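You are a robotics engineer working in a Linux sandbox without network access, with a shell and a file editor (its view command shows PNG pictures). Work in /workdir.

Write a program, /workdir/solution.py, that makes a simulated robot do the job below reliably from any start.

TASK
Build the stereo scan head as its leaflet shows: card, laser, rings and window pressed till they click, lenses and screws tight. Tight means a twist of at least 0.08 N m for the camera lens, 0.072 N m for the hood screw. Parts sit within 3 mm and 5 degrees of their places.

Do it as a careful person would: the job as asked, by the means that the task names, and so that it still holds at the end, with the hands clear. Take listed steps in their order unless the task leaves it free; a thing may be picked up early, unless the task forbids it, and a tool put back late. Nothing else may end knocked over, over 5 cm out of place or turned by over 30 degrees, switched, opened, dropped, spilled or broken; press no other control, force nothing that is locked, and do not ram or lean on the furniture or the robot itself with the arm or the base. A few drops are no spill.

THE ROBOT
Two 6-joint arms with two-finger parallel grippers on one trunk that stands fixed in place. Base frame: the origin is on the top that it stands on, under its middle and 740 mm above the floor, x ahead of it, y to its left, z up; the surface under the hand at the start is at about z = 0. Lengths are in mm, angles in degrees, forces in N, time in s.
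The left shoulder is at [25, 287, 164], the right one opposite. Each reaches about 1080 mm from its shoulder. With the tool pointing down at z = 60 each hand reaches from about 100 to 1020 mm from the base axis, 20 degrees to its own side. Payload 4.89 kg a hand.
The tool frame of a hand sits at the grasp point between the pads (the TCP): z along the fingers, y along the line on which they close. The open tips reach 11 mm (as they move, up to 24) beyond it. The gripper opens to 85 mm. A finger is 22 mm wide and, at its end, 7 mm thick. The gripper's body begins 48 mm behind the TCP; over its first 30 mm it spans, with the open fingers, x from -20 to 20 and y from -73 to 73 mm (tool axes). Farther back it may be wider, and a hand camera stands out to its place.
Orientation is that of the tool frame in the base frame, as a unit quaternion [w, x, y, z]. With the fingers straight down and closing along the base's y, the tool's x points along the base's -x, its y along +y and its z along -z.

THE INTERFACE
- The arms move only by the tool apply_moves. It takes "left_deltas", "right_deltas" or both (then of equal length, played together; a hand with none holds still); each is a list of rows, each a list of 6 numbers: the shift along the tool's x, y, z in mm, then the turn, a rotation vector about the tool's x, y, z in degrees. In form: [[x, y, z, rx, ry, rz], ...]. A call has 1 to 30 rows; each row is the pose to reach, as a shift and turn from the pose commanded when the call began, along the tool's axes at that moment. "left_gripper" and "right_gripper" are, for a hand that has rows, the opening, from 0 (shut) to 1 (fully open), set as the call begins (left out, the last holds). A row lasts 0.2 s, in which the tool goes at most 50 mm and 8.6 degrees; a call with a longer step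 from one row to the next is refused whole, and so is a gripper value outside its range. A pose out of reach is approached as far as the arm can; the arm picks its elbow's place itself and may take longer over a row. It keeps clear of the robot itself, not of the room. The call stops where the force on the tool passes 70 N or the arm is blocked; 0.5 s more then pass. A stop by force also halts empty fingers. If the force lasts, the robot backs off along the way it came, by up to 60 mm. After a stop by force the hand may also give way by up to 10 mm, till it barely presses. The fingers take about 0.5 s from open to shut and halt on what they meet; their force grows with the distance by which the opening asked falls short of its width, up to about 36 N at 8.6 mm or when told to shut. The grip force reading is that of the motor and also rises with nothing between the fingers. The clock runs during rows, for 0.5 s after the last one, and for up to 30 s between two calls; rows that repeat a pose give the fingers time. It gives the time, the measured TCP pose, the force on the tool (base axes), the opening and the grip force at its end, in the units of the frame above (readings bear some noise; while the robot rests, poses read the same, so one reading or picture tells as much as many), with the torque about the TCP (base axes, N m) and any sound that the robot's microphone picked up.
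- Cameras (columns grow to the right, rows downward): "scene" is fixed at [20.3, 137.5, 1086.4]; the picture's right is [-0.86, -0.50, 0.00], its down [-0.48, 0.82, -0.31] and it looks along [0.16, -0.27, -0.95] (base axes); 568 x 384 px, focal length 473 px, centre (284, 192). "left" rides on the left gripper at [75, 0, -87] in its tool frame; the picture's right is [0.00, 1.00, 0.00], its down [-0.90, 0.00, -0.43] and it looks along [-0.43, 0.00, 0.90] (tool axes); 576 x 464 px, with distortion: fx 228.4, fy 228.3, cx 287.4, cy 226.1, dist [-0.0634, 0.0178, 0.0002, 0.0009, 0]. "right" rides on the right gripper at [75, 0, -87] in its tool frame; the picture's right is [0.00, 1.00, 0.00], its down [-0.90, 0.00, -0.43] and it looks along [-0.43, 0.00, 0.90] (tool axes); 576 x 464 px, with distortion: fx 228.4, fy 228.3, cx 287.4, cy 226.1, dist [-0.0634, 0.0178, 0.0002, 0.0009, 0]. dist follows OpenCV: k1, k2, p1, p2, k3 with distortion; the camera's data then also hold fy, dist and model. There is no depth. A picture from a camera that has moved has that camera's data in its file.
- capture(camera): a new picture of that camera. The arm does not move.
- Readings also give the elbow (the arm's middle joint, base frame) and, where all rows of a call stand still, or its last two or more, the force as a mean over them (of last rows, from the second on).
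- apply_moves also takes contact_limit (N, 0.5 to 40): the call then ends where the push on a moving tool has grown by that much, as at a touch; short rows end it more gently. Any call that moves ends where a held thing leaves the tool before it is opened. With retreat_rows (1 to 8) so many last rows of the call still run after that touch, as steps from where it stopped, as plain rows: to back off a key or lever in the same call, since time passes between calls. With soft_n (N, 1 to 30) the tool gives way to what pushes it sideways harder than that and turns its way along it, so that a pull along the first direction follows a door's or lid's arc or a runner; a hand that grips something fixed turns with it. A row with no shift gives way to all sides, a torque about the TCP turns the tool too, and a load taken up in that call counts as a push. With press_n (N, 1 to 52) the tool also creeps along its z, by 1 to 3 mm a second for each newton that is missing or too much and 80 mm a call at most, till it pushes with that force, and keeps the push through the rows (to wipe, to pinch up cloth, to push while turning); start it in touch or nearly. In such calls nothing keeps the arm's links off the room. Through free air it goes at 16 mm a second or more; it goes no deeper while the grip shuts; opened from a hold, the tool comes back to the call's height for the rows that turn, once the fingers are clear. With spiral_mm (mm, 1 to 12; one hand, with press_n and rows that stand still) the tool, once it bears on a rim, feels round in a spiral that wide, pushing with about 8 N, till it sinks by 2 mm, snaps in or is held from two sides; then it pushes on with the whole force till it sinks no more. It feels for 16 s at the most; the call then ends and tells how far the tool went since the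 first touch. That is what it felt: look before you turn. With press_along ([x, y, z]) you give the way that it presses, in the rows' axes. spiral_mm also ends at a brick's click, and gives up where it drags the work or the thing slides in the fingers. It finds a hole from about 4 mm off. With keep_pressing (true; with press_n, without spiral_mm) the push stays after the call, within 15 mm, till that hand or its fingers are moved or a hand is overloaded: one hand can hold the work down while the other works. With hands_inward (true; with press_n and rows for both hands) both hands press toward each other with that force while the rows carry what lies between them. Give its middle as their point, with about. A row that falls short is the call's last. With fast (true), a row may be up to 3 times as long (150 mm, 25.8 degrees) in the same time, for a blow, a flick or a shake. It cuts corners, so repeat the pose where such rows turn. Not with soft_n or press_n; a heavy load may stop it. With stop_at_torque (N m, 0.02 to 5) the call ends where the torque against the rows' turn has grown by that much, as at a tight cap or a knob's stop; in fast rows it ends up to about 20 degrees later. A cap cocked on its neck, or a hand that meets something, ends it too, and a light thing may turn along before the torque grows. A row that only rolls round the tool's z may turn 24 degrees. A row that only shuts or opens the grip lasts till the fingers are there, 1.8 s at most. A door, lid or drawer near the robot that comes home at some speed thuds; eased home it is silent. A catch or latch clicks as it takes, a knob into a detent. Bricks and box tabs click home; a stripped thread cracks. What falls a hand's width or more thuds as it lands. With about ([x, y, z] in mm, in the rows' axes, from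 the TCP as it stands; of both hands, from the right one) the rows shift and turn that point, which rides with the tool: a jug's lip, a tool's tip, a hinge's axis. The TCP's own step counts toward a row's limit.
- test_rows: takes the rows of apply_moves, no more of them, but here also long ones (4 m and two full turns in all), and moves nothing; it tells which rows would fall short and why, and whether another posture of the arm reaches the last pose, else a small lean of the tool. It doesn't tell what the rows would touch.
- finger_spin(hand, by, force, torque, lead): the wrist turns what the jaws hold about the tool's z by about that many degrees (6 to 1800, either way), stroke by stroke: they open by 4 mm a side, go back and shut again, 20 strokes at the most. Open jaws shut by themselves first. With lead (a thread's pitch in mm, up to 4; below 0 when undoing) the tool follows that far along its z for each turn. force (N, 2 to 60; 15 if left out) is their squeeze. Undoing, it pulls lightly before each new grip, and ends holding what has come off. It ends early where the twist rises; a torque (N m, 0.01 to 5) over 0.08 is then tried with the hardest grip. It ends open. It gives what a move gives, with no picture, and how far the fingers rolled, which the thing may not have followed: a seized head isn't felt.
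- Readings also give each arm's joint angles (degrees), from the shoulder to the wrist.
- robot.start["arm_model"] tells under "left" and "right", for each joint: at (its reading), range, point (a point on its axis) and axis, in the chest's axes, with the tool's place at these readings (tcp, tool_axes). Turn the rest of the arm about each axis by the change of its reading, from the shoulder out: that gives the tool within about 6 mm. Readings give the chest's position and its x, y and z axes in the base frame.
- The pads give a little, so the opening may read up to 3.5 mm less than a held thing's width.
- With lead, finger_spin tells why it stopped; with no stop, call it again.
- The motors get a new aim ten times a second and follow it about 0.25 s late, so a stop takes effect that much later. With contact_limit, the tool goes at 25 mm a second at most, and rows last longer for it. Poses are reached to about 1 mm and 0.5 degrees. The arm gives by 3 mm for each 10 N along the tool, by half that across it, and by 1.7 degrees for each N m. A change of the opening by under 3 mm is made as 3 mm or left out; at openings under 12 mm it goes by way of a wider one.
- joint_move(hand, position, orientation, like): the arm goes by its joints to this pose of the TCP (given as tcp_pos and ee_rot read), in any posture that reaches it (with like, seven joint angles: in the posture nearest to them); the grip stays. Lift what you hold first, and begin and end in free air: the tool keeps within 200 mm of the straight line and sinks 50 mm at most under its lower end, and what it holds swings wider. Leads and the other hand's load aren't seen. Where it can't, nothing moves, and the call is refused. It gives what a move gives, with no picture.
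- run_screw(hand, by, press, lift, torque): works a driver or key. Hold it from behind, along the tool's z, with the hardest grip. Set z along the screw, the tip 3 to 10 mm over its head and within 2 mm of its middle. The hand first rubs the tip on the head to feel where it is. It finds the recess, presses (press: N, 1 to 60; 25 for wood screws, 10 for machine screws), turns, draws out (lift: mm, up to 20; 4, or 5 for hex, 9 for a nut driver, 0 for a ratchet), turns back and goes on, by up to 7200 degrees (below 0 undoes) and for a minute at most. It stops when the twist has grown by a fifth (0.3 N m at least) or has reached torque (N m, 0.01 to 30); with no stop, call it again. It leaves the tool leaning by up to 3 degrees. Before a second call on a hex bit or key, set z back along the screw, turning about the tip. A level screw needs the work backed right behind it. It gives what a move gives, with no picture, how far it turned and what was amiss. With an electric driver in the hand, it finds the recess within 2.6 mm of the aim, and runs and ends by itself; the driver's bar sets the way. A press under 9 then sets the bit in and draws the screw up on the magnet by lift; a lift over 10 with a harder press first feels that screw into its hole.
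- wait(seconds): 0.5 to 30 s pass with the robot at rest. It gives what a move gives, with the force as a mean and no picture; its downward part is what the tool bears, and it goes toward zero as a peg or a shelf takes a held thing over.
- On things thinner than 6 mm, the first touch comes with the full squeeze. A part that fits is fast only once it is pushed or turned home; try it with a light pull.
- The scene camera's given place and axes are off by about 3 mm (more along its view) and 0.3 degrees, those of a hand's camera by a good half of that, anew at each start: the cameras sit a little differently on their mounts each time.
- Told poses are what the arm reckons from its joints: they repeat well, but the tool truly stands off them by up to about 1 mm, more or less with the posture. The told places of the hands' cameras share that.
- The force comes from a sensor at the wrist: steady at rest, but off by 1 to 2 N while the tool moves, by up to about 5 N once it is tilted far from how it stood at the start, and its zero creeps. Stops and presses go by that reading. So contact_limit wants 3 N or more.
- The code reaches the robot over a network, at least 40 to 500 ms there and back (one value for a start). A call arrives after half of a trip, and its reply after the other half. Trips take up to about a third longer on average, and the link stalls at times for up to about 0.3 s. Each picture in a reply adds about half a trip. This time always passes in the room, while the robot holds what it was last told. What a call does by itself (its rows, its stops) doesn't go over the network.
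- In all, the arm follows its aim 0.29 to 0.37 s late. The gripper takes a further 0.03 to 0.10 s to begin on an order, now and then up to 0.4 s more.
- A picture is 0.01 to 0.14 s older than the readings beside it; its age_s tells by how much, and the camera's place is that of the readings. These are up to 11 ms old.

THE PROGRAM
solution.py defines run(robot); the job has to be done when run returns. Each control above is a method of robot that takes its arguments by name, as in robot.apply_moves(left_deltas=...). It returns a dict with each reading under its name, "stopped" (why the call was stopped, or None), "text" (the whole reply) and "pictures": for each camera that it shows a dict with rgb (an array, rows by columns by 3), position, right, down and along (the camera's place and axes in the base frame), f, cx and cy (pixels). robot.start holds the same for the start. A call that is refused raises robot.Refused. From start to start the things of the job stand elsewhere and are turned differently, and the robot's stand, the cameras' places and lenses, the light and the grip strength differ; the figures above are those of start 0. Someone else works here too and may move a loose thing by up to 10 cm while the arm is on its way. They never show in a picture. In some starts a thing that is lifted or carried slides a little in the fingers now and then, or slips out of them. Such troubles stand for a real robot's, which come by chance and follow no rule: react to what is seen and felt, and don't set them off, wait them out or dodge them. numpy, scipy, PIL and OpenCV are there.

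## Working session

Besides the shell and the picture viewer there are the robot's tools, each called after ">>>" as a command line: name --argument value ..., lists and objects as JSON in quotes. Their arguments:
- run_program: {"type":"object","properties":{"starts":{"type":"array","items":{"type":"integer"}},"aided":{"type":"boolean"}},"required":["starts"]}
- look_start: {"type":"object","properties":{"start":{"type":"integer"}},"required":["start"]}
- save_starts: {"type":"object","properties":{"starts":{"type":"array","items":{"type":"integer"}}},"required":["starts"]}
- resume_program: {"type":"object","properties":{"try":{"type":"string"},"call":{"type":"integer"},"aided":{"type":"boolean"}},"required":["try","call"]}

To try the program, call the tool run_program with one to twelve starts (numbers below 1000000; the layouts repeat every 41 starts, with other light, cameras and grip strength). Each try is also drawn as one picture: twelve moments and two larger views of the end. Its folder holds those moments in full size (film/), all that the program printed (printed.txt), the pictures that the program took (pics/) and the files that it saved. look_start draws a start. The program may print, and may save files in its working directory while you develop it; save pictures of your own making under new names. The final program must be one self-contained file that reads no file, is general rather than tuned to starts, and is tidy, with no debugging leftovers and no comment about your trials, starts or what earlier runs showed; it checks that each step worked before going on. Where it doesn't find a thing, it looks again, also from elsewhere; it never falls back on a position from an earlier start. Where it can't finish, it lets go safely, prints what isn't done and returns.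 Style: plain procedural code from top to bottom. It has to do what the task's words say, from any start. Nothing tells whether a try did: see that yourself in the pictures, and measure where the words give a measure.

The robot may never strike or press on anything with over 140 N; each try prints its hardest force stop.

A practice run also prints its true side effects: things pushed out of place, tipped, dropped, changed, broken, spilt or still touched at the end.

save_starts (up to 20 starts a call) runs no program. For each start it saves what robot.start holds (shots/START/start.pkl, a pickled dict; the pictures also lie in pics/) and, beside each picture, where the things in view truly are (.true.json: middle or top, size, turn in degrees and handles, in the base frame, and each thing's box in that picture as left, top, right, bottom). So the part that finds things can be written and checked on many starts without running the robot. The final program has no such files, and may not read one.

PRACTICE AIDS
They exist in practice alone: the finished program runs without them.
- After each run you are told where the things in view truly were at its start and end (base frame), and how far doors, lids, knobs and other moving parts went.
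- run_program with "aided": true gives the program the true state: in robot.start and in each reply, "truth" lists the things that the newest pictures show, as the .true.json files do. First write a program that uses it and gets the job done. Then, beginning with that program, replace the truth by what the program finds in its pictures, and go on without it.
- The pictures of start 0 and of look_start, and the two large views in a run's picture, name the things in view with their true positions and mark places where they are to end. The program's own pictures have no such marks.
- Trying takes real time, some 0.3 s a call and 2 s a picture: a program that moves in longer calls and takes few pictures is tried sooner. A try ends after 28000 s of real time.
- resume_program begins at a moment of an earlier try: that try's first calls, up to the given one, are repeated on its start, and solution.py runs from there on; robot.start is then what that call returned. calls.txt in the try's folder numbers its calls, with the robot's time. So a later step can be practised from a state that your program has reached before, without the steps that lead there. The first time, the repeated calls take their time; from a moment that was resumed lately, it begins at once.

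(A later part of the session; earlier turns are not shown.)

```bash
cd /workdir && cat src/e_finding.py src/f_clutter.py src/g_survey.py
```

```text
# ---------------------------------------------------------------- finding things by shape and colour

COLOURS = ("red", "copper", "yellow", "blue", "green", "dark", "hole", "grey", "slate", "steel", "metal", "light", "open")


def ramp(value, low, high):
    return np.clip((value - low) / (high - low), 0, 1)


def colours_of(shot):
    """How well each pixel fits each of COLOURS (0 to 1)."""
    if "colours" not in shot:
        red, green, blue = np.moveaxis(shot["rgb"], -1, 0)
        light, top = (red + green + blue) / 3, np.maximum(np.maximum(red, green), blue) + 0.08
        warm, sallow, cool = (red - green) / top, (green - blue) / top, (blue - red) / top
        hues = [ramp(warm, 0.25, 0.4) * ramp(sallow, 0.18, 0.08), ramp(warm, 0.14, 0.24) * ramp(sallow, 0.06, 0.15),
                ramp(sallow, 0.2, 0.35) * ramp(warm, 0.32, 0.2) * ramp(cool, -0.15, -0.3), ramp(cool, 0.33, 0.48),
                ramp(warm, -0.12, -0.27) * ramp(sallow, 0.02, 0.13)]
        plain = 1 - np.maximum.reduce(hues)
        coolness = np.ascontiguousarray(layers(shot)[..., 3])
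        around = cv2.blur(cv2.morphologyEx(cv2.blur(coolness, (3, 3)), cv2.MORPH_OPEN, np.ones((21, 21))), (9, 9))
        steel = ramp(coolness - np.maximum(around, -0.04), 0.025, 0.09) * ramp(light, 0.15, 0.3)
        tones = [ramp(light, 0.45, 0.3) * plain, ramp(light, 0.65, 0.4),
                 ramp(light, 0.1, 0.2) * ramp(light, 0.9, 0.78) * ramp(cool, -0.01, 0.06) * plain,
                 ramp(coolness, 0.05, 0.11) * ramp(light, 0.2, 0.3) * plain,
                 steel * plain, ramp(light, 0.25, 0.45) * plain, ramp(light, 0.55, 0.72) * plain,
                 ramp(light, 0.25, 0.45) * np.maximum(ramp(cool, 0.08, 0.03), ramp(light, 0.8, 0.9)) * (1 - hues[1])]
        shot["colours"] = np.stack(hues + tones)
    return shot["colours"]


def swatches(model):
    """Points on and round a thing that tell it in a picture: place, normal, colour and group.

    The groups below zero form a halo just outside the body, where the bench should show.
    """
    if "swatches" not in model:
        solids = model["solids"]
        low = np.min([solid["middle"] - solid["half"] for solid in solids], 0) - 6
        high = np.max([solid["middle"] + solid["half"] for solid in solids], 0) + 6
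        cloud = np.random.default_rng(0).uniform(low, high, (60000, 3))

        def depth(points):
            return np.min([distance_to(solid, points) for solid in solids], 0)

        cloud = cloud[(np.abs(depth(cloud) - 3) < 3) & (cloud[:, 2] > model.get("sunk", -9))]
        normals = unit(np.stack([depth(cloud + 0.01 * axis) - depth(cloud) for axis in np.eye(3)], 1))
        skin = cloud - depth(cloud)[:, None] * normals
        group = np.argmin([distance_to(solid, cloud) for solid in solids], 0)
        names = np.array([str(solid["colour"]) for solid in solids], "U8")[group]
        names[(np.abs(normals[:, 2]) > 0.01) & (np.abs(normals[:, 2]) < 0.99)] = "None"
        for index, mark in enumerate(model.get("marks", ())):
            inside = distance_to(dict(mark, half=mark["half"] + (0, 0, 99)), skin)
            level = (normals[:, 2] > 0.9) & (np.abs(skin[:, 2] - mark["middle"][2] - mark["half"][2]) < 0.5)
            names[level & (inside < 1)] = "None"
            well = level & (inside < -0.4 * mark["half"][0])
            names[well], group[well] = mark["colour"], len(solids) + index
        rows = []
        for index in np.unique(group):
            mine = np.flatnonzero((group == index) & np.isin(names, COLOURS))[:60 if index < len(solids) else 12]
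            rows.append(np.c_[skin[mine] - 0.8 * normals[mine], normals[mine],
                              [COLOURS.index(name) for name in names[mine]], [index] * len(mine)])
        if model["body"]:
            sides = np.c_[normals, -normals].argmax(1)
            for side in range(6):
                mine = np.flatnonzero(sides == side)[:24]
                rows.append(np.c_[skin[mine] + 3.5 * normals[mine], normals[mine],
                                  [COLOURS.index(model["body"])] * len(mine), [-1 - side] * len(mine)])
        model["swatches"] = np.vstack(rows)
    return model["swatches"]


def likeness(model, poses, shots, strictness=2.0):
    """How well the pictures show the thing in each of these poses (0 to 1).

    The higher the strictness, the more a single patch of the wrong colour counts.
    """
    marks, poses = swatches(model), np.asarray(poses)
    colour, group = marks[:, 6].astype(int), marks[:, 7].astype(int)
    members, halo = (group[:, None] == np.unique(group)).astype(float), group < 0
    points = marks[:, :3] @ np.swapaxes(poses[:, :3, :3], 1, 2) + poses[:, None, :3, 3]
    normals = marks[:, 3:6] @ np.swapaxes(poses[:, :3, :3], 1, 2)
    found, seen = 0.0, 0.0
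    for shot in shots:
        facing = (unit(camera(shot)[:3, 3] - points) * normals).sum(-1)
        pixels = project(shot, points)
        weight = np.where(halo, ramp(np.abs(facing), 0.45, 0.25), ramp(facing, 0.15, 0.6))
        weight *= sample(unhidden(shot), pixels)
        fits = np.empty(weight.shape)
        for index in np.unique(colour):
            fits[:, colour == index] = sample(colours_of(shot)[index], pixels[:, colour == index])
        if halo.any():
            fits[:, halo] = (1 - fits[:, halo]) * (0.5 + 0.5 * sample(colours_of(shot)[-1], pixels[:, halo]))
        found += (weight * fits) @ members
        seen += weight @ members
    say = np.minimum(seen / (3 * len(shots)), 1)
    badness = (say * (0.1 + 0.9 * found / (seen + 1e-6)) ** -strictness).sum(1) / (say.sum(1) + 1e-6)
    return ramp(say.sum(1), 0.5, 2) / (badness + 1e-6) ** (1 / strictness)


def best_shots(shots, point, count=4, aslant=0.0):
    """The pictures of one hand that show this point nearest, from about that far (mm) off its plumb line."""
    merit = []
    for shot in shots:
        way = camera(shot)[:3, 3] - point
        seen = sample(unhidden(shot), project(shot, np.array([[point]])))[0, 0]
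        merit.append(seen / np.hypot(1.5 * (np.hypot(*way[:2]) - aslant), way[2]))
    hand = shots[int(np.argmax(merit))]["hand"]
    ranked = [i for i in np.argsort(merit)[::-1] if merit[i] > 0.62 * max(merit) > 0]
    return [shots[i] for i in ranked if shots[i]["hand"] == hand][:count]


def blobs(shots, colour, height, radius, zone):
    """Middles of the blobs of that colour and size in the zone (x0, x1, y0, y1), the clearest first."""
    step = 1.0 if radius < 8 else 2.0
    grid = np.mgrid[zone[0]:zone[1]:step, zone[2]:zone[3]:step, height:height + 0.5][..., 0].transpose(1, 2, 0)
    found, seen = 0.0, 1e-4
    for shot in shots:
        pixels = project(shot, grid)
        weight = sample(unhidden(shot), pixels) * unit(camera(shot)[:3, 3] - grid)[..., 2] ** 6
        found, seen = found + weight * sample(colours_of(shot)[COLOURS.index(colour)], pixels), seen + weight
    plan_view = np.float32(found / seen)
    inner, outer = (cv2.GaussianBlur(plan_view, (0, 0), share * radius / step) for share in (0.7, 1.5))
    peaks = (inner - outer == cv2.dilate(inner - outer, np.ones((int(2 * radius / step) + 1,) * 2))) & (inner - outer > 0.04)
    return grid[peaks][np.argsort((outer - inner)[peaks])]


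def at_rest(places, rest):
    """Poses of a thing that lies in this way at these places (x, y, yaw)."""
    cosine, sine = np.cos(np.radians(places[:, 2])), np.sin(np.radians(places[:, 2]))
    ground = np.tile(np.eye(4), (len(places), 1, 1))
    ground[:, 0, 0], ground[:, 0, 1], ground[:, 1, 0], ground[:, 1, 1] = cosine, -sine, sine, cosine
    ground[:, :2, 3] = places[:, :2]
    return ground @ rest


def climb(model, rest, place, shots, steps, turning):
    """The pose near place (x, y, yaw) in which the thing is most like its pictures."""
    swing = np.degrees(1 / max(np.abs(swatches(model)[:, :3] - middle_of(model)).max(), 10))
    moves = np.array(list(itertools.product((0, -1, 1), (0, -1, 1), (0, -swing, swing) if turning else (0,))))
    for step in steps:
        for _ in range(5):
            scores = likeness(model, at_rest(place + step * moves, rest), shots, 0.3)
            place = place + step * moves[scores.argmax()]
            if scores.argmax() == 0:
                break
    return at_rest(place[None], rest)[0], scores.max()


def judge(model, pose, shots, screens=(), reaches=(6, 4, 2.5, 2)):
    """Refine the pose of a thing at rest by its edges, and score how well it fits (0 to 1)."""
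    centre = carry(pose, middle_of(model))
    turning = model.get("period") != 0 or abs(pose[2, 2]) < 0.9
    refined, share, count = fit(model, pose, shots, (3, 3, 0, 0, 0, 6 * turning), shift(*centre), reaches, screens)
    alike = likeness(model, [refined], shots)[0]
    return {"pose": refined, "alike": alike, "share": share, "score": np.sqrt(alike * share)}


def sightings(kind, shots, zone, rests, others=()):
    """Where the pictures seem to show a thing of this kind, apart from the others; the best first."""
    model, found = MODELS[kind], []
    colour, height, radius, *span = model["key"]
    spots = [spot for spot in blobs(shots, colour, height, radius, zone) if not covered(spot[None], others)][:20]
    seeds = [(spot, None) for spot in spots]
    if span:
        seeds = [((a + b) / 2, heading(a - b)) for a, b in itertools.permutations(spots, 2)
                 if abs(np.linalg.norm(a - b) - span[0]) < 12]
    spread = np.linspace(-1, 1, 3 if span or radius < 30 else 7) * max(radius / 2.5, 3)
    for (spot, bearing), rest in itertools.product(seeds, rests):
        views = best_shots(shots, spot, *model.get("views", (3,)))
        period = model.get("period", 360) if abs(rest[2, 2]) > 0.9 else 360
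        yaws = [bearing] if span else np.arange(0, max(period, 1), 18 if radius < 30 else 10)
        places = np.array(list(itertools.product(spot[0] + spread, spot[1] + spread, yaws)))
        scores = likeness(model, at_rest(places, rest), views, 0.3).reshape(-1, len(yaws)) if views else np.zeros((1, 1))
        by_yaw = scores.max(0)
        peaks = np.flatnonzero((by_yaw >= np.maximum(np.roll(by_yaw, 1), np.roll(by_yaw, -1))) & (by_yaw > 0.3))
        for index in peaks[np.argsort(-by_yaw[peaks])][:4]:
            start = places[scores[:, index].argmax() * len(yaws) + index]
            pose, alike = climb(model, rest, start, views, (3.0, 1.0), period > 0)
            if alike > 0.5:
                found.append(dict(judge(model, pose, views, screens_of(others)), kind=kind, state="loose"))
    return sorted(found, key=lambda sighting: -sighting["score"])


def screens_of(others):
    return [(pose_of(thing), MODELS[thing["kind"]]["solids"]) for thing in others]


def covered(points, others):
    """Whether one of the points lies within the outline of one of these things, seen from above."""
    for thing in others:
        pose, model = pose_of(thing), MODELS[thing["kind"]]
        level = np.c_[points[:, :2], np.full(len(points), carry(pose, middle_of(model))[2])]
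        if min(distance_to(solid, carry(inverse(pose), level)).min() for solid in model["solids"]) < 2:
            return True
    return False


# ---------------------------------------------------------------- everything else on the bench

CELL, CORNER, CELLS = 6.0, np.array([-150.0, -960.0, 0.0]), (180, 320, 70)


def depth_points(first, second):
    """Points on textured surfaces above the bench, from two pictures taken side by side."""
    baseline = camera(second)[:3, 3] - camera(first)[:3, 3]
    if baseline @ camera(first)[:3, 0] < 0:
        return depth_points(second, first)
    right = unit(baseline)
    down = unit(np.cross(camera(first)[:3, 2], right))
    rows, columns = np.mgrid[-235:125, -390:310]
    ways = np.stack([columns / 228, rows / 228, np.ones(rows.shape)], -1) @ [right, down, np.cross(right, down)]
    views, usable = [], []
    for shot in (first, second):
        pixels = project(shot, camera(shot)[:3, 3] + 100 * ways)
        views.append(np.uint8(np.clip(200 * sample(shot["rgb"], pixels), 0, 255)))
        usable.append(cv2.erode(sample(unhidden(shot), pixels), np.ones((7, 7))) > 0.5)
    matcher = cv2.StereoSGBM_create(0, 80, 5, 500, 2400, 1, 31, 12, 60, 1)
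    disparity = matcher.compute(*views) / 16
    partner = np.take_along_axis(usable[1], np.clip(columns + 390 - disparity.astype(int), 0, 699), 1)
    texture = np.abs(cv2.Sobel(views[0], cv2.CV_32F, 1, 0)).max(2) > 40
    good = usable[0] & partner & texture & (disparity > 14)
    points = camera(first)[:3, 3] + ways[good] * (228 * np.linalg.norm(baseline) / disparity[good, None])
    points = points[points[:, 2] > 13]
    for centres, radii in first["arms"]:
        for centre, radius in zip(centres[0], radii):
            points = points[np.linalg.norm(points - centre, axis=1) > radius + 25]
    return points


def map_clutter():
    """Turn the points that belong to no known thing into a field of distances."""
    points = bench["points"]
    for pose, solids in screens_of(standing()) + [(np.eye(4), TRUNK)]:
        for solid in solids:
            points = points[distance_to(solid, carry(inverse(pose), points)) > 14]
    bench["points"] = points
    counts = np.histogramdd((points - CORNER) / CELL, [np.arange(size + 1) for size in CELLS])[0]
    firm = (counts > 0) & (ndimage.uniform_filter(counts, 3) * 27 > 24)
    filled = np.logical_or.accumulate(firm[..., ::-1], 2)[..., ::-1]
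    bench["clutter"] = ndimage.distance_transform_edt(~filled, CELL) - CELL / 2


def clutter_distance(points):
    cells = np.moveaxis((points - CORNER) / CELL - 0.5, -1, 0)
    return ndimage.map_coordinates(bench["clutter"], cells, order=1, mode="constant", cval=200)


# ---------------------------------------------------------------- taking stock

BENCH, MIDDLE = (-40, 660, -560, 360), np.array([320.0, -80.0, 0.0])
# Where each hand's camera looks the bench over: x, y, z and its lean towards the far side.
OUTLOOKS = {"left": [(290, 150, 390, 35), (380, 200, 300, 0), (380, 0, 300, 0), (240, 0, 300, 0),
                     (110, 0, 300, 0), (100, 200, 300, 0), (240, 200, 300, 0)],
            "right": [(290, -300, 390, 35), (380, -380, 300, 0), (380, -190, 300, 0), (240, -190, 300, 0),
                      (100, -190, 300, 0), (240, -380, 300, 0)]}


def survey(robot):
    """Pairs of pictures from all over the bench."""
    pairs = []
    for hand in HANDS:
        set_grip(robot, hand, 9)
        for x, y, z, lean in OUTLOOKS[hand]:
            first = fingers_down((x, y, z), 0) @ turn(y=-lean) @ shift(-75, 0, 87)
            second = first @ shift(y=45 if hand == "right" else -45)
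            if room(hand, [first, second], 9) > 10:
                travel(robot, hand, first)
                pairs.append([snap(robot, hand)])
                glide(robot, hand, second, 200)
                pairs[-1].append(snap(robot, hand))
        park(robot, hand)
    return pairs


def viewpoints(hand, point, height, count):
    """Free poses that show the point to the hand's camera, from headings as far apart as may be."""
    poses = [fingers_down((point[0], point[1], height), yaw) @ shift(x=-30) for yaw in range(-180, 180, 20)]
    poses = [pose for pose in poses if room(hand, [pose], opening(hand), held[hand]) > 15]
    poses.sort(key=lambda pose: solve_arm(hand, pose)[5])
    if len(poses) > count:
        poses = [poses[int((i + 0.5) * len(poses) / count)] for i in range(count)]
    return poses[::-1] if joints(hand)[5] > 0 else poses


def calibrate(robot, hand, targets, shots):
    """Find how the camera sits on its mount, by looking at one thing from all sides."""
    for target in targets:
        poses = viewpoints(hand, target["pose"][:3, 3], 95, 4)
        if len(poses) < 4 or np.ptp([solve_arm(hand, pose)[5] for pose in poses]) < 120:
            continue
        views = best_shots([shot for shot in shots if shot["hand"] == hand], target["pose"][:3, 3], 3)
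        for pose in poses:
            travel(robot, hand, pose)
            views.append(snap(robot, hand))
        _, share, _ = fit(MODELS[target["kind"]], target["pose"], views, (4, 4, 0, 0, 0, 2),
                          reaches=(10, 7, 4, 3, 2, 2), calibrate=True)
        note("calibrated", hand, target["kind"], round(share, 2), untwist(mount[hand]))
        if share > 0.45:
            return
        mount[hand] = np.eye(4)


def recognise(kind, shots, zone, rests):
    """Add the things of this kind that the pictures show and that are not yet accounted for."""
    model, others = MODELS[kind], standing()
    found = sightings(kind, shots, zone, rests, others)
    if kind == "card":
        found += cards_in_holder(shots)
    for sighting in found:
        spots = carry(sighting["pose"], balls_of(model)[:, :3])
        if sighting["pose"][2, 2] != model["rests"][0][2, 2]:
            sighting["score"] *= 0.93
        if clutter_distance(spots * (1, 1, 0) + 78 * UP).min() < 12:
            sighting["score"] *= 0.6
        if any(name == kind and np.linalg.norm(spots.mean(0) - spot) < 15 for name, spot in bench["mirages"]):
            sighting["score"] = 0.0
    for sighting in sorted(found, key=lambda sighting: -sighting["score"]):
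        wanted = model["count"] > sum(thing["kind"] == kind for thing in things)
        beside = [other for other in standing() if (kind, other["kind"]) != ("card", "holder")]
        if wanted and sighting["score"] > model.get("sure", 0.6) and not covered(core_of(sighting), beside):
            note("found", kind, sighting["score"], sighting["pose"][:3, 3], sighting["pose"][:3, 2])
            things.append(sighting)


def core_of(thing):
    """Points along the middle of a thing."""
    model = MODELS[thing["kind"]]
    return carry(thing["pose"], (balls_of(model)[:, :3] + middle_of(model)) / 2)


def cards_in_holder(shots):
    """The ways in which the card may stand in the holder's slot, with their scores."""
    found = []
    for holder in [thing for thing in things if thing["kind"] == "holder"]:
        views = best_shots(shots, holder["pose"][:3, 3], *MODELS["card"]["views"])
        for first, second in itertools.product((0, 180), repeat=2):
            pose = holder["pose"] @ turn(z=first) @ shift(0, 22, 4) @ turn(z=second)
            if views:
                found.append(dict(judge(MODELS["card"], pose, views, screens_of([holder])), kind="card", state="loose"))
    return found


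def take_stock(robot):
    """Look the whole bench over: find the head, the loose things and whatever else stands about."""
    first_time = bench["clutter"] is None
    pairs = survey(robot)
    shots = [shot for pair in pairs for shot in pair if shot["tool"][2, 2] < -0.95]
    things[:] = [thing for thing in things if thing["state"] != "loose"]
    bench.update(points=np.vstack([depth_points(*pair) for pair in pairs]), fixtures=[])
    if first_time:
        map_clutter()
        targets = []
        for kind in ("chassis", "ring"):
            found = sightings(kind, shots[::2], BENCH, MODELS[kind]["rests"][:1])
            targets += sorted(found, key=lambda sighting: -sighting["share"])[:MODELS[kind]["count"]]
        for hand in HANDS:
            calibrate(robot, hand, [target for target in targets if target["share"] > 0.4], shots)
        bench["points"] = np.vstack([depth_points(*pair) for pair in pairs])
    elif fitted():
        find_head(best_shots(shots, head_pose()[:3, 3], 6))
    map_clutter()
    for kind in ("chassis", "hood", "holder", "driver", "card", "module", "laser", "window", "ring", "lens", "sink",
                 "screw"):
        if MODELS[kind]["count"] > sum(thing["kind"] == kind for thing in things):
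            recognise(kind, shots, BENCH, MODELS[kind]["rests"][:1 if first_time else None])
    map_clutter()


def look_round(robot, point):
    """Pictures of the bench round a point, by the hand that gets the better views of it."""
    options = []
    for hand, pull in itertools.product(HANDS, (0.0, 0.25, 0.5)):
        poses = viewpoints(hand, point + pull * (MIDDLE - point), 170, 3)
        merit = len(poses) - 4 * pull - 0.8 * (held[hand] is not None) - np.linalg.norm(tool(hand)[:3, 3] - point) / 2000
        options.append((merit, hand, poses))
    _, hand, poses = max(options, key=lambda option: option[0])
    if held[hand] is None:
        set_grip(robot, hand, 9)
    shots = []
    for pose in poses:
        travel(robot, hand, pose)
        shots.append(snap(robot, hand))
    return shots


def seek(robot, thing):
    """A thing is not where it was: look for it round its last place."""
    kind, point = thing["kind"], carry(thing["pose"], middle_of(MODELS[thing["kind"]]))
    shots = look_round(robot, point * (1, 1, 0))
    forget(thing)
    if fitted() and np.linalg.norm(head_pose()[:3, 3] - point) < 200:
        track_head(shots)
    zone = (point[0] - 240, point[0] + 240, point[1] - 240, point[1] + 240)
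    if kind == "card":
        things[:] = [other for other in things if other["kind"] != "holder"]
        recognise("holder", shots, zone, MODELS["holder"]["rests"])
    recognise(kind, shots, zone, MODELS[kind]["rests"])
    map_clutter()


# ---------------------------------------------------------------- keeping track of the head

def fitted():
    return [thing for thing in things if thing["state"] == "fitted"]


def head_pose():
    return fitted()[0]["pose"]


def add_to_head(thing, seat):
    """Count the thing as part of the head, and rebuild the model of what the head looks like."""
    thing.update(state="fitted", seat=seat, pose=head_pose() @ seat if fitted() else thing["pose"])
    parts, kinds = fitted(), [part["kind"] for part in fitted()]
    model = {"solids": [], "marks": [], "body": None if "hood" in kinds else "grey"}
    for part in parts[kinds.index("hood") if "hood" in kinds else 0:]:
        for key in ("solids", "marks"):
            model[key] += [dict(solid, middle=solid["middle"] + part["seat"][:3, 3],
                                edged=solid["edged"] and part["kind"] in ("chassis", "hood", "ring"))
                           for solid in MODELS[part["kind"]].get(key, ())]
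    if "hood" in kinds:
        model["solids"][0] = block(234, 58, 0, LEDGE + HOOD_TOP, "light", corner=2)
    MODELS["head"] = model


def track_head(shots, guesses=()):
    """Follow the head by its edges, from its last pose or the guesses. Tells whether it was there."""
    results = []
    for guess in [head_pose(), *guesses]:
        pose, share, count = fit(MODELS["head"], guess, shots, (3, 3, 0, 0, 0, 2), reaches=(7, 4, 2.5, 2),
                                 screens=shots[0]["load"] if len(shots) == 1 else ())
        results.append((share * (count > 60), pose))
        if results[-1][0] > 0.85:
            break
    share, pose = max(results, key=lambda result: result[0])
    note("head", share, len(results), count, untwist(inverse(head_pose()) @ pose))
    if share > 0.6:
        for part in fitted():
            part["pose"] = pose @ part["seat"]
    return share > 0.6


def find_head(shots):
    """Search the pictures for the head, within a hand's length of its last pose and turned any way."""
    model, (x, y), yaw = MODELS["head"], head_pose()[:2, 3], heading(head_pose()[:3, 0])
    offsets, best = np.arange(-110, 111, 10), []
    for swing in range(0, 360, 8):
        places = np.array(list(itertools.product(x + offsets, y + offsets, [yaw + swing])))
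        scores = likeness(model, at_rest(places, shift()), shots[:3], 0.3)
        best.append((scores.max(), *places[scores.argmax()]))
    guesses = [climb(model, shift(), np.array(place[1:]), shots[:3], (3.0, 1.0), True)[0] for place in sorted(best)[-4:]]
    return track_head(shots, [guess @ turn(z=flip) for guess in guesses[::-1] for flip in (0, 180)])


def see_head(robot, shot):
    """Update the head's pose from this picture; if it is not there, look for it."""
    nearby = [head_pose() @ shift(x, y) for x, y in ((5, 0), (-5, 0), (0, 6), (0, -6), (11, 0), (-11, 0))]
    if not track_head([shot], nearby):
        if not find_head(look_round(robot, head_pose()[:3, 3])):
            raise Trouble("the head is not where it was")
        map_clutter()
```

```bash
cd /workdir && cat dev/dbg.py dev/lib.py dev/lg solution.py dev/x1.py dev/x2.py dev/p3.py
```

```text
"""development wrapper: logging robot, truth helpers"""
exec(open('/workdir/dev/lib.py').read())
NAMES={'scan head chassis':'chassis','copper heat sink':'sink','camera module':'module','scan head hood':'hood','circuit card':'card','laser module':'laser','camera lens':'lens','lamp ring':'ring','laser window':'window','cross screwdriver':'driver','hood screw':'screw','card and screw holder':'holder'}
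STD=('clock','left_tcp','right_tcp','left_ee','right_ee','left_ft','right_ft','left_wrist','right_wrist','left_width','right_width','left_finger','right_finger','left_joint','right_joint','left_elbow','right_elbow','chest','left joints allow','right joints allow')
LOG=open('log.txt','a',buffering=1)
def log(*a): print(*a,file=LOG)
SHOTS=[]; TRUTH={}
class Spy:
    def __init__(s,r): s.r=r; s.start=r.start; s.Refused=r.Refused; s.n=0
    def __getattr__(s,name):
        f=getattr(s.r,name)
        def call(**k):
            s.n+=1; r=f(**k)
            if 'truth' in r: TRUTH['last']=r['truth']
            if name in('capture','test_rows'): return r
            hs=[h for h in HANDS if h+'_deltas' in k or k.get('hand')==h] or HANDS
            extra=' | '.join(l for l in r['text'].split('\n') if not l.startswith(STD) and not l.startswith('truth'))
            opts={a:(len(b) if a.endswith('deltas') else b) for a,b in k.items()}
            log(f"#{s.n} {r['clock']} {name} {opts}",*[f"{h[0]}:{r[h+'_tcp_pos']} F{r[h+'_ft_force']} w{r[h+'_width']}" for h in hs],extra,'STOP:'+str(r['stopped']) if r['stopped'] else '')
            return r
        return call
_snap=snap
def snap(robot,hand):
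    s=_snap(robot,hand); s['n']=robot.n; s['tools']={h:tool(h) for h in HANDS}; s['openings']={h:opening(h) for h in HANDS}
    s['by']=sys._getframe(1).f_code.co_name; s['truth']=TRUTH.get('last'); s['mount']={h:mount[h].copy() for h in HANDS}
    os.makedirs('sh',exist_ok=True); pickle.dump(dict(s,rgb=s['rgb'].astype(np.float16)),open(f"sh/{robot.n:04d}.pkl",'wb'))
    log(f"#{robot.n} snap {hand} by {s['by']}")
    return s
def fmt(T): return f"{T[:3,3]} z{T[:3,2].round(3).tolist()} yaw {heading(T[:3,0]):.1f}"
def truth_of(start):
    seen={}
    for c in ['scene','left','right']:
        for t in json.load(open(f'/workdir/shots/{start}/pics/000_{c}.true.json'))['things']: seen[(t['name'],tuple(t['centre']))]=t
    return list(seen.values())
def wedge(x,y,yaw):
    T=shift(x,y,0)@turn(z=yaw+90)
    return (T@shift(-96.5,0,0)@turn(y=27),[block(20,420,0,297,x=10)])
def save_state(robot,tag):
    pickle.dump(dict(n=robot.n,things=things,held={h:next((i for i,t in enumerate(things) if t is held[h]),None) for h in HANDS},mount=mount,aim=aim,bench=bench),open(f'state_{tag}.pkl','wb')); log('STATE',tag,'call',robot.n)
def load_state(robot,path):
    d=pickle.load(open(path,'rb')); things[:]=d['things']; mount.update(d['mount']); aim.update(d['aim']); bench.update(d['bench']); robot.n=d['n']
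    for h in HANDS: held[h]=None if d['held'][h] is None else things[d['held'][h]]
def note(*a): log('  >',*[np.round(x,2) if isinstance(x,(float,np.floating,np.ndarray)) else x for x in a])
import glob,pickle,json,sys,os,time
for _f in sorted(glob.glob('/workdir/src/*.py')): exec(compile(open(_f).read(),_f,'exec'))
np.set_printoptions(precision=2, suppress=True, linewidth=170)
def grid(ims,n,path='/workdir/v/a.png'):
    h=max(i.shape[0] for i in ims); w=max(i.shape[1] for i in ims)
    ims=[cv2.copyMakeBorder(i,0,h-i.shape[0],0,w-i.shape[1],cv2.BORDER_CONSTANT) for i in ims]
    while len(ims)%n: ims.append(np.zeros_like(ims[0]))
    cv2.imwrite(path,np.vstack([np.hstack(ims[i:i+n]) for i in range(0,len(ims),n)])[...,::-1])
def u8(shot): return np.clip(shot['rgb']*225,0,255).astype(np.uint8)
def overlay(shot,items,s=3,half=None,at=None,screens=()):
    pts=[]
    for model,pose in items:
        e=visible_edges(model,pose,shot,screens)
        if len(e): pts.append(project(shot,carry(pose,e[:,:3])))
    im=u8(shot); H,W=im.shape[:2]
    al=np.vstack(pts) if pts else np.array([[W/2,H/2]])
    if at is not None: al=project(shot,np.atleast_2d(at))
    if half is None: lo=np.maximum(al.min(0)-12,0).astype(int); hi=np.minimum(al.max(0)+12,(W,H)).astype(int)
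    else:
        c=np.clip((al.min(0)+al.max(0))/2,half,np.array((W,H))-half); lo=(c-half).astype(int); hi=lo+2*np.array(half)
    im=cv2.resize(im[lo[1]:hi[1],lo[0]:hi[0]],None,fx=s,fy=s,interpolation=cv2.INTER_CUBIC)
    for k,P in enumerate(pts):
        for p in P: cv2.circle(im,tuple((((p-lo+0.5)*s-0.5)*16).astype(int)),16,[(255,0,255),(0,255,0),(0,255,255)][k%3],-1,cv2.LINE_AA,4)
    return im
def rect(shot,T,xr,yr,s,tick=10):
    xs=np.arange(xr[0],xr[1],1/s); ys=np.arange(yr[1],yr[0],-1/s)
    X=np.stack(np.broadcast_arrays(xs[None,:],ys[:,None],0.),-1)
    uv=project(shot,carry(T,X)).astype(np.float32)
    im=cv2.remap(u8(shot),uv[...,0],uv[...,1],cv2.INTER_CUBIC)
    if tick:
        for x in range(-600,600,tick):
            for y in range(-600,600,tick):
                if xr[0]<=x<xr[1] and yr[0]<y<=yr[1]: cv2.circle(im,(int((x-xr[0])*s),int((yr[1]-y)*s)),3 if (x%50==0 and y%50==0) else 1,(255,0,255),-1)
    return im
def oldshots(run):
    return [dict(develop(s['pic'],s['hand'],frame(*s['pose']),85),tag=s['tag']) for s in pickle.load(open(f'/workdir/runs/{run}/shots.pkl','rb'))]
def lsh(run,n=None):
    run=f'/workdir/runs/{run}' if os.path.isdir(f'/workdir/runs/{run}') else sorted(glob.glob(f'/workdir/runs/{run}*'))[-1]
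    out=[]
    for f in sorted(glob.glob(run+'/sh/*.pkl')):
        if n is not None and int(f[-8:-4]) not in n: continue
        s=pickle.load(open(f,'rb')); s['rgb']=s['rgb'].astype(np.float32); out.append(s)
    return out
#!/bin/bash
d=$(ls -d /workdir/runs/$1* | tail -1)
sed 's/left_mean force[^|]*| right_mean force: \[[^]]*\]//; s/apply_moves //; s/_deltas//; s/: the force on the tool changed by as much as was asked; the commanded.*/ TOUCH/; s/STOP:stopped in row.*//' $d/log.txt | cut -c1-${2:-240}
exec(open('/workdir/dev/dbg.py').read())
def run(robot):
    robot=Spy(robot); take_in(robot.start)
    bench['fixtures']=[(np.eye(4),[block(400,2000,0,265,x=720)])]
    for h in HANDS:
        aim[h]=tool(h); glide(robot,h,shift(z=max(345-aim[h][2,3],1))@aim[h])
    pairs=survey(robot); shots=[s for p in pairs for s in p if s['tool'][2,2]<-0.95]
    t0=time.process_time()
    targets=[]
    for kind in ('chassis','ring'):
        F=sightings(kind,shots[::2],BENCH,MODELS[kind]['rests'][:1]); note(kind,[(round(f['alike'],2),round(f['share'],2)) for f in F[:4]])
        targets+=[f for f in F[:MODELS[kind]['count']] if f['score']>0.4]
    map_clutter(np.vstack([depth_points(*p) for p in pairs])); bench['fixtures']=[]
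    note('time',time.process_time()-t0)
    for h in HANDS: calibrate(robot,h,targets,shots); park(robot,h)
    snap(robot,'left')
GR={'card':(17,5.6,-2.0),'sink':(16,25,0),'module':(14,29,0),'hood':(18,58,0),'ring':(1.5,52,0),'window':(3,26,0),'laser':(26,20,0),'lens':(27,27,0),'screw':(19,9,0)}
def top_grasp(kind,yaw):
    tip,w,off=GR[kind]
    return shift(0,off,tip+tip_reach(w))@turn(z=yaw)@turn(y=180)
def T_(kind,i=0): return [t for t in things if t['kind']==kind][i]
def screens(*skip): return [(pose_of(t),MODELS[t['kind']]['solids']) for t in things if not any(t is s for s in skip) and t['kind']!='leaflet']
def refit(t,shots,slack=(3,3,0,0,0,4),reaches=(8,5,3,2)):
    T,sh,n=fit(MODELS[t['kind']],t['pose'],shots,slack,reaches=reaches,screens=screens(t))
    log('  refit',t['kind'],'moved',untwist(inverse(t['pose'])@T),round(sh,2),n,fmt(T)); t['pose']=T
def inhand(h,shot,slack=(2,0.3,1,0.5,3,1)):
    t=held[h]; T,sh,n=fit(MODELS[t['kind']],shot['tool']@t['grasp'],[shot],slack,pivot=shot['tool']@shift(z=15),reaches=(6,4,2,2))
    g=inverse(shot['tool'])@T; log('  inhand',t['kind'],untwist(g@inverse(t['grasp'])),g[:3,3],round(sh,2),n); return g
def pick(robot,h,t,yaw):
    w=GR[t['kind']][1]; G=top_grasp(t['kind'],yaw)
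    set_grip(robot,h,w+16)
    travel(robot,h,shift(z=45)@t['pose']@G); refit(t,[snap(robot,h)],(3,3,0,0,0,4 if t['kind'] not in('ring','window') else 0))
    glide(robot,h,t['pose']@G); set_grip(robot,h,0)
    g=inverse(tool(h))@t['pose']; log('  grasp err',untwist(g@G)); g2=inverse(G); g2[[0,2],3]=g[[0,2],3]
    t['grasp']=g2; t['state']='held'; held[h]=t
    glide(robot,h,shift(z=55)@aim[h],80); inhand(h,snap(robot,h))
def insert(robot,h,place,depth,force=0,base='chassis',off=(0,0)):
    t=held[h]; C=T_(base); G=inverse(t['grasp'])
    travel(robot,h,shift(z=depth+35)@C['pose']@place@G); s=snap(robot,h); inhand(h,s); refit(C,[s],(2,2,0,0,0,2),(4,3,2))
    goal=C['pose']@shift(*off)@place@G
    glide(robot,h,shift(z=depth+12)@goal); glide(robot,h,shift(z=depth+2)@goal,25); log('  err',tool(h)[:3,3]-goal[:3,3]); snap(robot,h)
    r=glide(robot,h,shift(z=-1)@goal,10,contact_limit=4); log('  err',tool(h)[:3,3]-goal[:3,3]); snap(robot,h)
    if tool(h)[2,3]-goal[2,3]>depth-2:
        r=play(robot,h,[aim[h]]*3,press_n=max(force,10),spiral_mm=3); aim[h]=tool(h); log('  err',tool(h)[:3,3]-goal[:3,3])
    elif force:
        r=play(robot,h,[aim[h]]*10,press_n=force); aim[h]=tool(h); log('  err',tool(h)[:3,3]-goal[:3,3])
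    take_in(robot.wait(seconds=0.5)); snap(robot,h)
    set_grip(robot,h,GR[t['kind']][1]+6); held[h]=None; t['state']='fitted'; t['pose']=C['pose']@place
    glide(robot,h,shift(z=50)@aim[h]); s=snap(robot,h); refit(C,[s],(2,2,0,0,0,2),(4,3,2)); t['pose']=C['pose']@place; refit(t,[s],(.3,.3,3,0,0,1))
def setup(robot,start):
    take_in(robot.start)
    for h in HANDS: aim[h]=tool(h)
    for t in truth_of(start):
        k=NAMES.get(t['name']); x,y,z=t['centre']
        if t['name']=='scan head leaflet': bench['fixtures']=[wedge(x,y,t['yaw'])]
        if not k: continue
        if k=='driver': P=shift(x,y,15)@turn(z=t['yaw'])@turn(y=-87)@shift(z=-95)
        elif t['tilt']>45:
            L={'laser':42,'lens':41,'screw':26}[k]; P=shift(x,y,z)@turn(z=t['yaw']+(0 if k=='laser' else 180))@turn(y=t['tilt'])@shift(z=-L/2)
        else: P=shift(x,y,t['foot_top_z'][0])@turn(z=t['yaw']+(90 if k=='sink' else 0))
        things.append(dict(kind=k,state='loose',pose=P))
    if not any(t['kind']=='holder' for t in things): things.append(dict(kind='holder',state='loose',pose=T_('card')['pose']@shift(0,-22,-4)))
def calib(robot,h):
    C=T_('chassis'); shots=[]
    for yaw,back,z in [(0,60,70),(90,0,80),(-90,0,80),(-170 if h=='left' else 170,0,80)]:
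        travel(robot,h,fingers_down((*C['pose'][:2,3],z),yaw)@shift(x=-back)); shots.append(snap(robot,h))
    C['pose'],sh,n=fit(MODELS['chassis'],C['pose'],shots,[3,3,0,0,0,2],reaches=(10,7,4,3,2,2),calibrate=True); log('calib',h,sh,fmt(C['pose']),untwist(mount[h]))
SIDE={'laser':(9,20,4),'lens':(10,23.5,5),'screw':(2,5,0.6)}   # pad centre along the axis, width, tip height over the table
GR['laser']=(29,20,0); GR['screw']=(22.6,9,0)
def side_grasp(t):
    c,w,tip=SIDE[t['kind']]; p=carry(t['pose'],(0,0,c))
    return fingers_down((p[0],p[1],tip+tip_reach(w)),heading(t['pose'][:3,2]))
def pick_side(robot,h,t):
    c,w,tip=SIDE[t['kind']]
    set_grip(robot,h,w+18)
    travel(robot,h,shift(z=50)@side_grasp(t)); s=snap(robot,h)
    if t["kind"]=="screw": spot(t,s); travel(robot,h,shift(z=45)@side_grasp(t)); s=snap(robot,h); spot(t,s)
    T,sh,n=fit(MODELS[t['kind']],t['pose'],[s],(3,3,0,0,0,6),pivot=shift(*carry(t['pose'],(0,0,18))),reaches=(8,5,3,2),screens=screens(t)); log('  refit',T[:3,3]-t['pose'][:3,3],angle_between(T[:3,2],t['pose'][:3,2]),sh,n); t['pose']=T
    glide(robot,h,shift(z=6)@side_grasp(t)); glide(robot,h,side_grasp(t),20,contact_limit=4); set_grip(robot,h,0)
    g=inverse(tool(h))@t['pose']; g[1,3]=0
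    t['grasp']=g; t['state']='held'; held[h]=t
    glide(robot,h,shift(z=55)@aim[h],80); inhand(h,snap(robot,h))
def handover(robot,a,M=(330,0,170)):
    b=OTHER[a]; t=held[a]; s=1 if a=='left' else -1; kind=t['kind']
    A=fingers_down(M,-90*s)@turn(y=-45)
    P=A@t['grasp']
    zb=-P[:3,2]; xb=unit(np.array([-1.0,0,0])-zb*(-zb[0])); 
    tip,w,_=GR[kind]
    B=frame(carry(P,(0,0,tip+tip_reach(w))),np.c_[xb,np.cross(zb,xb),zb])
    if solve_arm(b,B) is None: B=B@turn(z=180)
    log('A',fmt(A),solve_arm(a,A),'B',fmt(B),solve_arm(b,B))
    set_grip(robot,b,w+14)
    travel(robot,a,A); travel(robot,b,B@shift(z=-50),False); snap(robot,b); snap(robot,a)
    r=robot.test_rows(**{b+'_deltas':[[0,0,z,0,0,0] for z in (20,30,40,45,50,55)]}); log(r['text'])
    glide(robot,b,B@shift(z=-15)); snap(robot,b); glide(robot,b,B,25,contact_limit=5); log('  err',untwist(inverse(B)@tool(b))); snap(robot,b); snap(robot,a)
    P=pose_of(t); set_grip(robot,b,0); snap(robot,b); set_grip(robot,a,SIDE[kind][1]+14)
    held[a]=None; held[b]=t; t['grasp']=inverse(top_grasp(kind,0))
    glide(robot,b,aim[b]@shift(z=-50)); inhand(b,snap(robot,b)); snap(robot,a)
def screw_in(robot,h,place,lead,torque,depth,by=1800):
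    t=held[h]; C=T_('hood'); G=inverse(t['grasp'])
    travel(robot,h,shift(z=depth+20)@C['pose']@place@G); s=snap(robot,h); inhand(h,s); refit(C,[s],(2,2,0,0,0,2),(4,3,2))
    goal=C['pose']@place@G
    glide(robot,h,shift(z=depth+3)@goal,40); log('  err',tool(h)[:3,3]-goal[:3,3]); snap(robot,h)
    r=glide(robot,h,shift(z=-1)@goal,12,contact_limit=4); log('  err',tool(h)[:3,3]-goal[:3,3]); snap(robot,h)
    if tool(h)[2,3]-goal[2,3]>depth-2:
        r=play(robot,h,[aim[h]]*3,press_n=6,spiral_mm=3); aim[h]=tool(h); log('  err',tool(h)[:3,3]-goal[:3,3]); snap(robot,h)
    return goal

def pose_from_truth(t):
    k=NAMES.get(t['name']); x,y,z=t['centre']
    if k=='driver': return shift(x,y,15)@turn(z=t['yaw'])@turn(y=-87)@shift(z=-95)
    if t['tilt']>45:
        L={'laser':42,'lens':41,'screw':26}[k]; return shift(x,y,z)@turn(z=t['yaw']+(0 if k=='laser' else 180))@turn(y=t['tilt'])@shift(z=-L/2)
    return shift(x,y,t['foot_top_z'][0])@turn(z=t['yaw']+(90 if k=='sink' else 0))
def from_truth(t,s):
    tr=s['truth']['things'] if isinstance(s['truth'],dict) else s['truth']
    c=[pose_from_truth(u) for u in tr if NAMES.get(u['name'])==t['kind']]
    P=min(c,key=lambda P:np.linalg.norm(P[:3,3]-t['pose'][:3,3])); log('  truth',fmt(P),'had',fmt(t['pose'])); t['pose']=P

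def spot(t,s):
    c=carry(t['pose'],(0,0,15)); F=sightings(t['kind'],[s],(c[0]-35,c[0]+35,c[1]-35,c[1]+35),MODELS[t['kind']]['rests'][:1])
    log('  spot',[round(f['score'],2) for f in F],fmt(F[0]['pose'])); t['pose']=F[0]['pose']
def touch(robot,h,P,top):
    """height of what lies under closed finger tips"""
    at=lambda z:frame((P[0,3],P[1,3],z+tip_reach(0)),P[:3,:3])
    glide(robot,h,at(top+8),60); set_grip(robot,h,0)
    r=glide(robot,h,at(top-12),6,contact_limit=3); z=tool(h)[2,3]-tip_reach(0); log('  TOUCH',round(z,2),r[h+'_ft_force']); glide(robot,h,at(top+8),60); return z
def ztruth(robot,h,name):
    s=snap(robot,h); log('  TRUTH',[(t['centre'],t['yaw'],t['tilt']) for t in s['truth'] if t['name']==name and t['centre'][2]>20])
exec(open('/workdir/dev/lib.py').read())
NAMES={'scan head chassis':'chassis','copper heat sink':'sink','camera module':'module','scan head hood':'hood','circuit card':'card','laser module':'laser','camera lens':'lens','lamp ring':'ring','laser window':'window','cross screwdriver':'driver','hood screw':'screw','card and screw holder':'holder'}
def truths(S):
    seen={}
    for s in S:
        for t in s['truth'] or []:
            if t['name'] in NAMES: seen[(NAMES[t['name']],round(t['centre'][0]/6),round(t['centre'][1]/6))]=dict(t,kind=NAMES[t['name']])
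    return list(seen.values())
def mid(kind,pose):
    sol=MODELS[kind]['solids']; return carry(pose,(0,0,max(s['middle'][2]+s['half'][2] for s in sol)/2))
def data(r):
    S=lsh(r); mount.update(S[-1]['mount']); tr=truths(S)
    return [s for s in S if s['by']=='survey' and s['tool'][2,2]<-0.95],tr,S
def tag(f,tr):
    c=mid(f['kind'],f['pose']); m=min([t for t in tr if t['kind']==f['kind']],key=lambda t:np.linalg.norm(c[:2]-t['centre'][:2]),default=None)
    d=999 if m is None else np.linalg.norm(c[:2]-m['centre'][:2])
    if d>15: return f"@{c[0]:.0f},{c[1]:.0f}"
    y=heading(f['pose'][:3,0] if abs(f['pose'][2,2])>0.9 else f['pose'][:3,2])
    return f"*{d:.0f}|{(y-m['yaw']+180)%360-180:.0f}"
if __name__=='__main__':
  for r in sys.argv[1].split(','):
    S,tr,_=data('021_start'+r); print('==',r); others=[]
    for kind in (sys.argv[2].split(',') if len(sys.argv)>2 else 'chassis hood holder driver card module laser window ring lens sink screw'.split()):
        t0=time.time(); F=sightings(kind,S,BENCH,MODELS[kind]['rests'][:1],[o for o in others if not(kind=='card' and o['kind']=='holder')]); out=[]
        for f in F[:MODELS[kind]['count']+3]: out.append(f"{f['alike']:.2f}/{f['share']:.2f}"+tag(f,tr))
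        n=0
        for f in F:
            if tag(f,tr)[0]=='*' and n<MODELS[kind]['count'] and not covered(mid(kind,f['pose'])[None],[o for o in others if o['kind']==kind]): others.append(f); n+=1
        print(f"{kind:8s}{time.time()-t0:4.1f}s",*out)
```

View /workdir/start0/pics/000_scene.png

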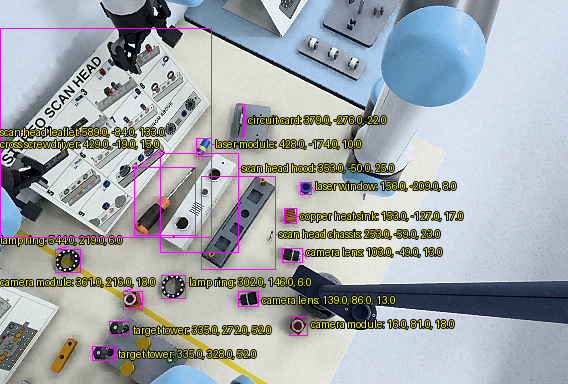

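```bash
cd /workdir && ls runs && ls runs/021_start2 && cat shots/8/pics/*scene*.true.json | head -c 5000; ls shots/8 shots/8/pics
```

```text
002_start0
003_start8
004_start8
005_start8
006_start8
007_start8
008_start8
009_start8
010_start8
011_start1
011_start11
011_start13
011_start14
011_start16
011_start4
012_start8
013_start8
014_start8
015_start8
016_start8
017_start8
018_start8
019_start8
020_start8
021_start10
021_start13
021_start14
021_start16
021_start19
021_start2
021_start5
021_start7
calls.txt
film
film.png
log.txt
pics
printed.txt
sh
solution.py
{"time_s": 0.0, "things": [{"name": "scan head chassis", "centre": [320.0, -96.0, 23.0], "size": [234.0, 58.0, 46.0], "yaw": -91.0, "tilt": 0, "foot_top_z": [0.0, 46.0], "box": [241, 204, 328, 239]}, {"name": "copper heat sink", "centre": [88.0, -236.0, 17.0], "size": [25.0, 25.0, 34.0], "yaw": 144.0, "tilt": 0, "foot_top_z": [0.0, 34.0], "box": [349, 285, 363, 299]}, {"name": "camera module", "centre": [248.0, 71.0, 18.0], "size": [29.0, 29.0, 36.0], "yaw": -16.0, "tilt": 0, "foot_top_z": [0.0, 36.0], "box": [223, 251, 235, 265]}, {"name": "camera module", "centre": [191.0, -19.0, 18.0], "size": [29.0, 29.0, 36.0], "yaw": 64.0, "tilt": 0, "foot_top_z": [0.0, 36.0], "box": [260, 264, 273, 279]}, {"name": "scan head hood", "centre": [405.0, -100.0, 25.0], "size": [234.0, 58.0, 49.0], "yaw": -87.0, "tilt": 0, "foot_top_z": [0.0, 49.0], "box": [236, 169, 323, 213]}, {"name": "circuit card", "centre": [435.0, -304.0, 22.0], "size": [80.0, 6.0, 37.0], "yaw": -89.0, "tilt": 2, "foot_top_z": [4.0, 41.0], "box": [333, 161, 362, 170]}, {"name": "laser module", "centre": [500.0, -240.0, 10.0], "size": [20.0, 20.0, 42.0], "yaw": 157.0, "tilt": 90, "foot_top_z": [0.0, 20.0], "box": [316, 145, 324, 160]}, {"name": "camera lens",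 "centre": [279.0, -256.0, 13.0], "size": [27.0, 27.0, 41.0], "yaw": 112.0, "tilt": 87, "foot_top_z": [-1.0, 28.0], "box": [337, 214, 353, 229]}, {"name": "camera lens", "centre": [116.0, -101.0, 13.0], "size": [27.0, 27.0, 41.0], "yaw": -50.0, "tilt": 87, "foot_top_z": [-1.0, 28.0], "box": [294, 285, 310, 302]}, {"name": "hood screw", "centre": [526.0, -360.0, 3.0], "size": [9.0, 9.0, 26.0], "yaw": -134.0, "tilt": 83, "foot_top_z": [-3.0, 10.0]}, {"name": "lamp ring", "centre": [535.0, 195.0, 6.0], "size": [52.0, 52.0, 12.0], "yaw": -47.0, "tilt": 0, "foot_top_z": [0.0, 12.0], "box": [159, 163, 178, 181]}, {"name": "hood screw", "centre": [511.0, -300.0, 3.0], "size": [9.0, 9.0, 26.0], "yaw": -179.0, "tilt": 83, "foot_top_z": [-4.0, 10.0]}, {"name": "lamp ring", "centre": [128.0, 69.0, 6.0], "size": [52.0, 52.0, 12.0], "yaw": 146.0, "tilt": 0, "foot_top_z": [0.0, 12.0], "box": [228, 292, 248, 313]}, {"name": "laser window", "centre": [246.0, -193.0, 8.0], "size": [27.0, 27.0, 15.0], "yaw": -149.0, "tilt": 0, "foot_top_z": [0.0, 15.0], "box": [320, 234, 330, 245]}, {"name": "scan head leaflet", "centre": [642.0, -100.0, 133.0], "size": [420.0, 193.0, 265.0], "yaw": -90.0, "tilt": 0, "foot_top_z": [0.0, 265.0], "box": [173, 37, 339, 162]}, {"name": "cross screwdriver", "centre": [496.0, -64.0, 15.0], "size": [204.0, 34.0, 31.0], "yaw": -82.0, "tilt": 0, "foot_top_z": [0.0, 31.0], "handles": [[488.0, -8.0, 15.0]], "box": [225, 155, 294, 181]}]}shots/8:
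pics
start.pkl

shots/8/pics:
000_left.json
000_left.png
000_left.true.json
000_right.json
000_right.png
000_right.true.json
000_scene.json
000_scene.png
000_scene.true.json
```

```bash
cd /workdir && for r in 016 017 018 019 020; do echo "=== $r"; cat runs/${r}_start8/solution.py | cut -c1-260; done
```

```text
=== 016
exec(open('/workdir/dev/dbg.py').read()); exec(open('/workdir/dev/x1.py').read()); exec(open('/workdir/dev/x2.py').read())
def run(robot):
    robot=Spy(robot); take_in(robot.start); load_state(robot,'/workdir/runs/015_start8/state_screw1.pkl'); h='left'
    s=snap(robot,h); C=T_('hood'); refit(C,[s],(2,2,0,0,0,2),(4,3,2))
    P=frame(carry(C['pose'],(SCREW_X,0,0)),aim[h][:3,:3])
    at=lambda z:frame((P[0,3],P[1,3],z+tip_reach(9)),P[:3,:3])
    set_grip(robot,h,16); glide(robot,h,at(66)); glide(robot,h,at(49.8),30)
    for T in (0.08,0.12,0.16,0.2,0.25,0.3,0.4):
        glide(robot,h,at(49.8)@turn(z=-33)); set_grip(robot,h,0)
        r=play(robot,h,[at(49.8)@turn(z=a) for a in np.arange(-27,34,6)],stop_at_torque=T); log('  TORQUE',T,r[h+'_wrist_torque'],r[h+'_ft_force'],untwist(inverse(at(49.8))@tool(h)),r['stopped'])
        set_grip(robot,h,16); ztruth(robot,h,'hood screw'); ztruth(robot,h,'scan head hood')
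=== 017
exec(open('/workdir/dev/dbg.py').read()); exec(open('/workdir/dev/x1.py').read()); exec(open('/workdir/dev/x2.py').read())
def run(robot):
    robot=Spy(robot); take_in(robot.start); load_state(robot,'/workdir/runs/015_start8/state_screw1.pkl')
    t=T_('lens',0)
    pick_side(robot,'right',t); handover(robot,'right'); h='left'
    save_state(robot,'lensheld')
    C=T_('hood')
    goal=screw_in(robot,h,shift(CAMERA_X,0,30.5)@turn(z=-90),0,0,19)
    save_state(robot,'lensin')
    for i in range(3):
        r=take_in(robot.finger_spin(hand=h,by=720,force=15,torque=0.15,lead=0.5)); aim[h]=tool(h); log('  err',tool(h)[:3,3]-goal[:3,3]); ztruth(robot,h,'camera lens')
=== 018
exec(open('/workdir/dev/dbg.py').read()); exec(open('/workdir/dev/x1.py').read()); exec(open('/workdir/dev/x2.py').read())
def run(robot):
    robot=Spy(robot); take_in(robot.start); load_state(robot,'/workdir/runs/015_start8/state_screw1.pkl')
    t=T_('lens',0)
    pick_side(robot,'right',t); handover(robot,'right'); h='left'
    save_state(robot,'lensheld')
    C=T_('hood')
    goal=screw_in(robot,h,shift(CAMERA_X,0,30.5)@turn(z=-90),0,0,19)
    save_state(robot,'lensin')
    for i in range(3):
        r=take_in(robot.finger_spin(hand=h,by=720,force=15,torque=0.15,lead=0.5)); aim[h]=tool(h); log('  err',tool(h)[:3,3]-goal[:3,3]); ztruth(robot,h,'camera lens')
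=== 019
exec(open('/workdir/dev/dbg.py').read()); exec(open('/workdir/dev/x1.py').read()); exec(open('/workdir/dev/x2.py').read())
def run(robot):
    robot=Spy(robot); take_in(robot.start); load_state(robot,'/workdir/runs/018_start8/state_lensin.pkl'); robot.n=449
    h='left'; aim[h]=tool(h)
    def tr(): ztruth(robot,h,'camera lens'); ztruth(robot,h,'scan head hood')
    r=take_in(robot.finger_spin(hand=h,by=720,force=15,torque=0.06,lead=0.5)); aim[h]=tool(h); tr()
    P=frame(tool(h)[:3,3],fingers_down((0,0,0),heading(-tool(h)[:3,0]))[:3,:3]); log(fmt(P))
    save_state(robot,'lensseat')
    for T in (0.1,0.15,0.2,0.3,0.5):
        glide(robot,h,P@turn(z=-30)); set_grip(robot,h,0)
        r=play(robot,h,[aim[h]]*5,press_n=15); log('  W0',r[h+'_wrist_torque'])
        aim[h]=tool(h)
        r=play(robot,h,[aim[h]@turn(z=a) for a in np.arange(2,61,2)],stop_at_torque=T,press_n=15); log('  TORQUE',T,r[h+'_wrist_torque'],r[h+'_ft_force'],untwist(inverse(P)@tool(h)),r['stopped'])
        set_grip(robot,h,40); aim[h]=tool(h); tr()
=== 020
exec(open('/workdir/dev/dbg.py').read()); exec(open('/workdir/dev/x1.py').read()); exec(open('/workdir/dev/x2.py').read())
def run(robot):
    robot=Spy(robot); take_in(robot.start); load_state(robot,'/workdir/runs/019_start8/state_lensseat.pkl')
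    h='left'; aim[h]=tool(h); t=held[h]; held[h]=None; t['state']='fitted'; t['pose']=T_('hood')['pose']@shift(CAMERA_X,0,31.5)
    glide(robot,h,shift(z=50)@aim[h]); refit(T_('hood'),[snap(robot,h)])
    T_('chassis')['pose']=T_('hood')['pose']@shift(z=-6)
    r=T_('ring',1); r['pose']=shift(128,69,0)
    pick(robot,h,r,0); insert(robot,h,shift(CAMERA_X,0,HOOD_TOP)@turn(z=90),32,25,base='hood'); ztruth(robot,h,'lamp ring')
    r=T_('window'); r['pose']=shift(246,-193,0)@turn(z=-90)
    pick(robot,h,r,0); insert(robot,h,shift(*LASER_AT,HOOD_TOP)@turn(z=0),7,25,base='hood'); ztruth(robot,h,'laser window')
```

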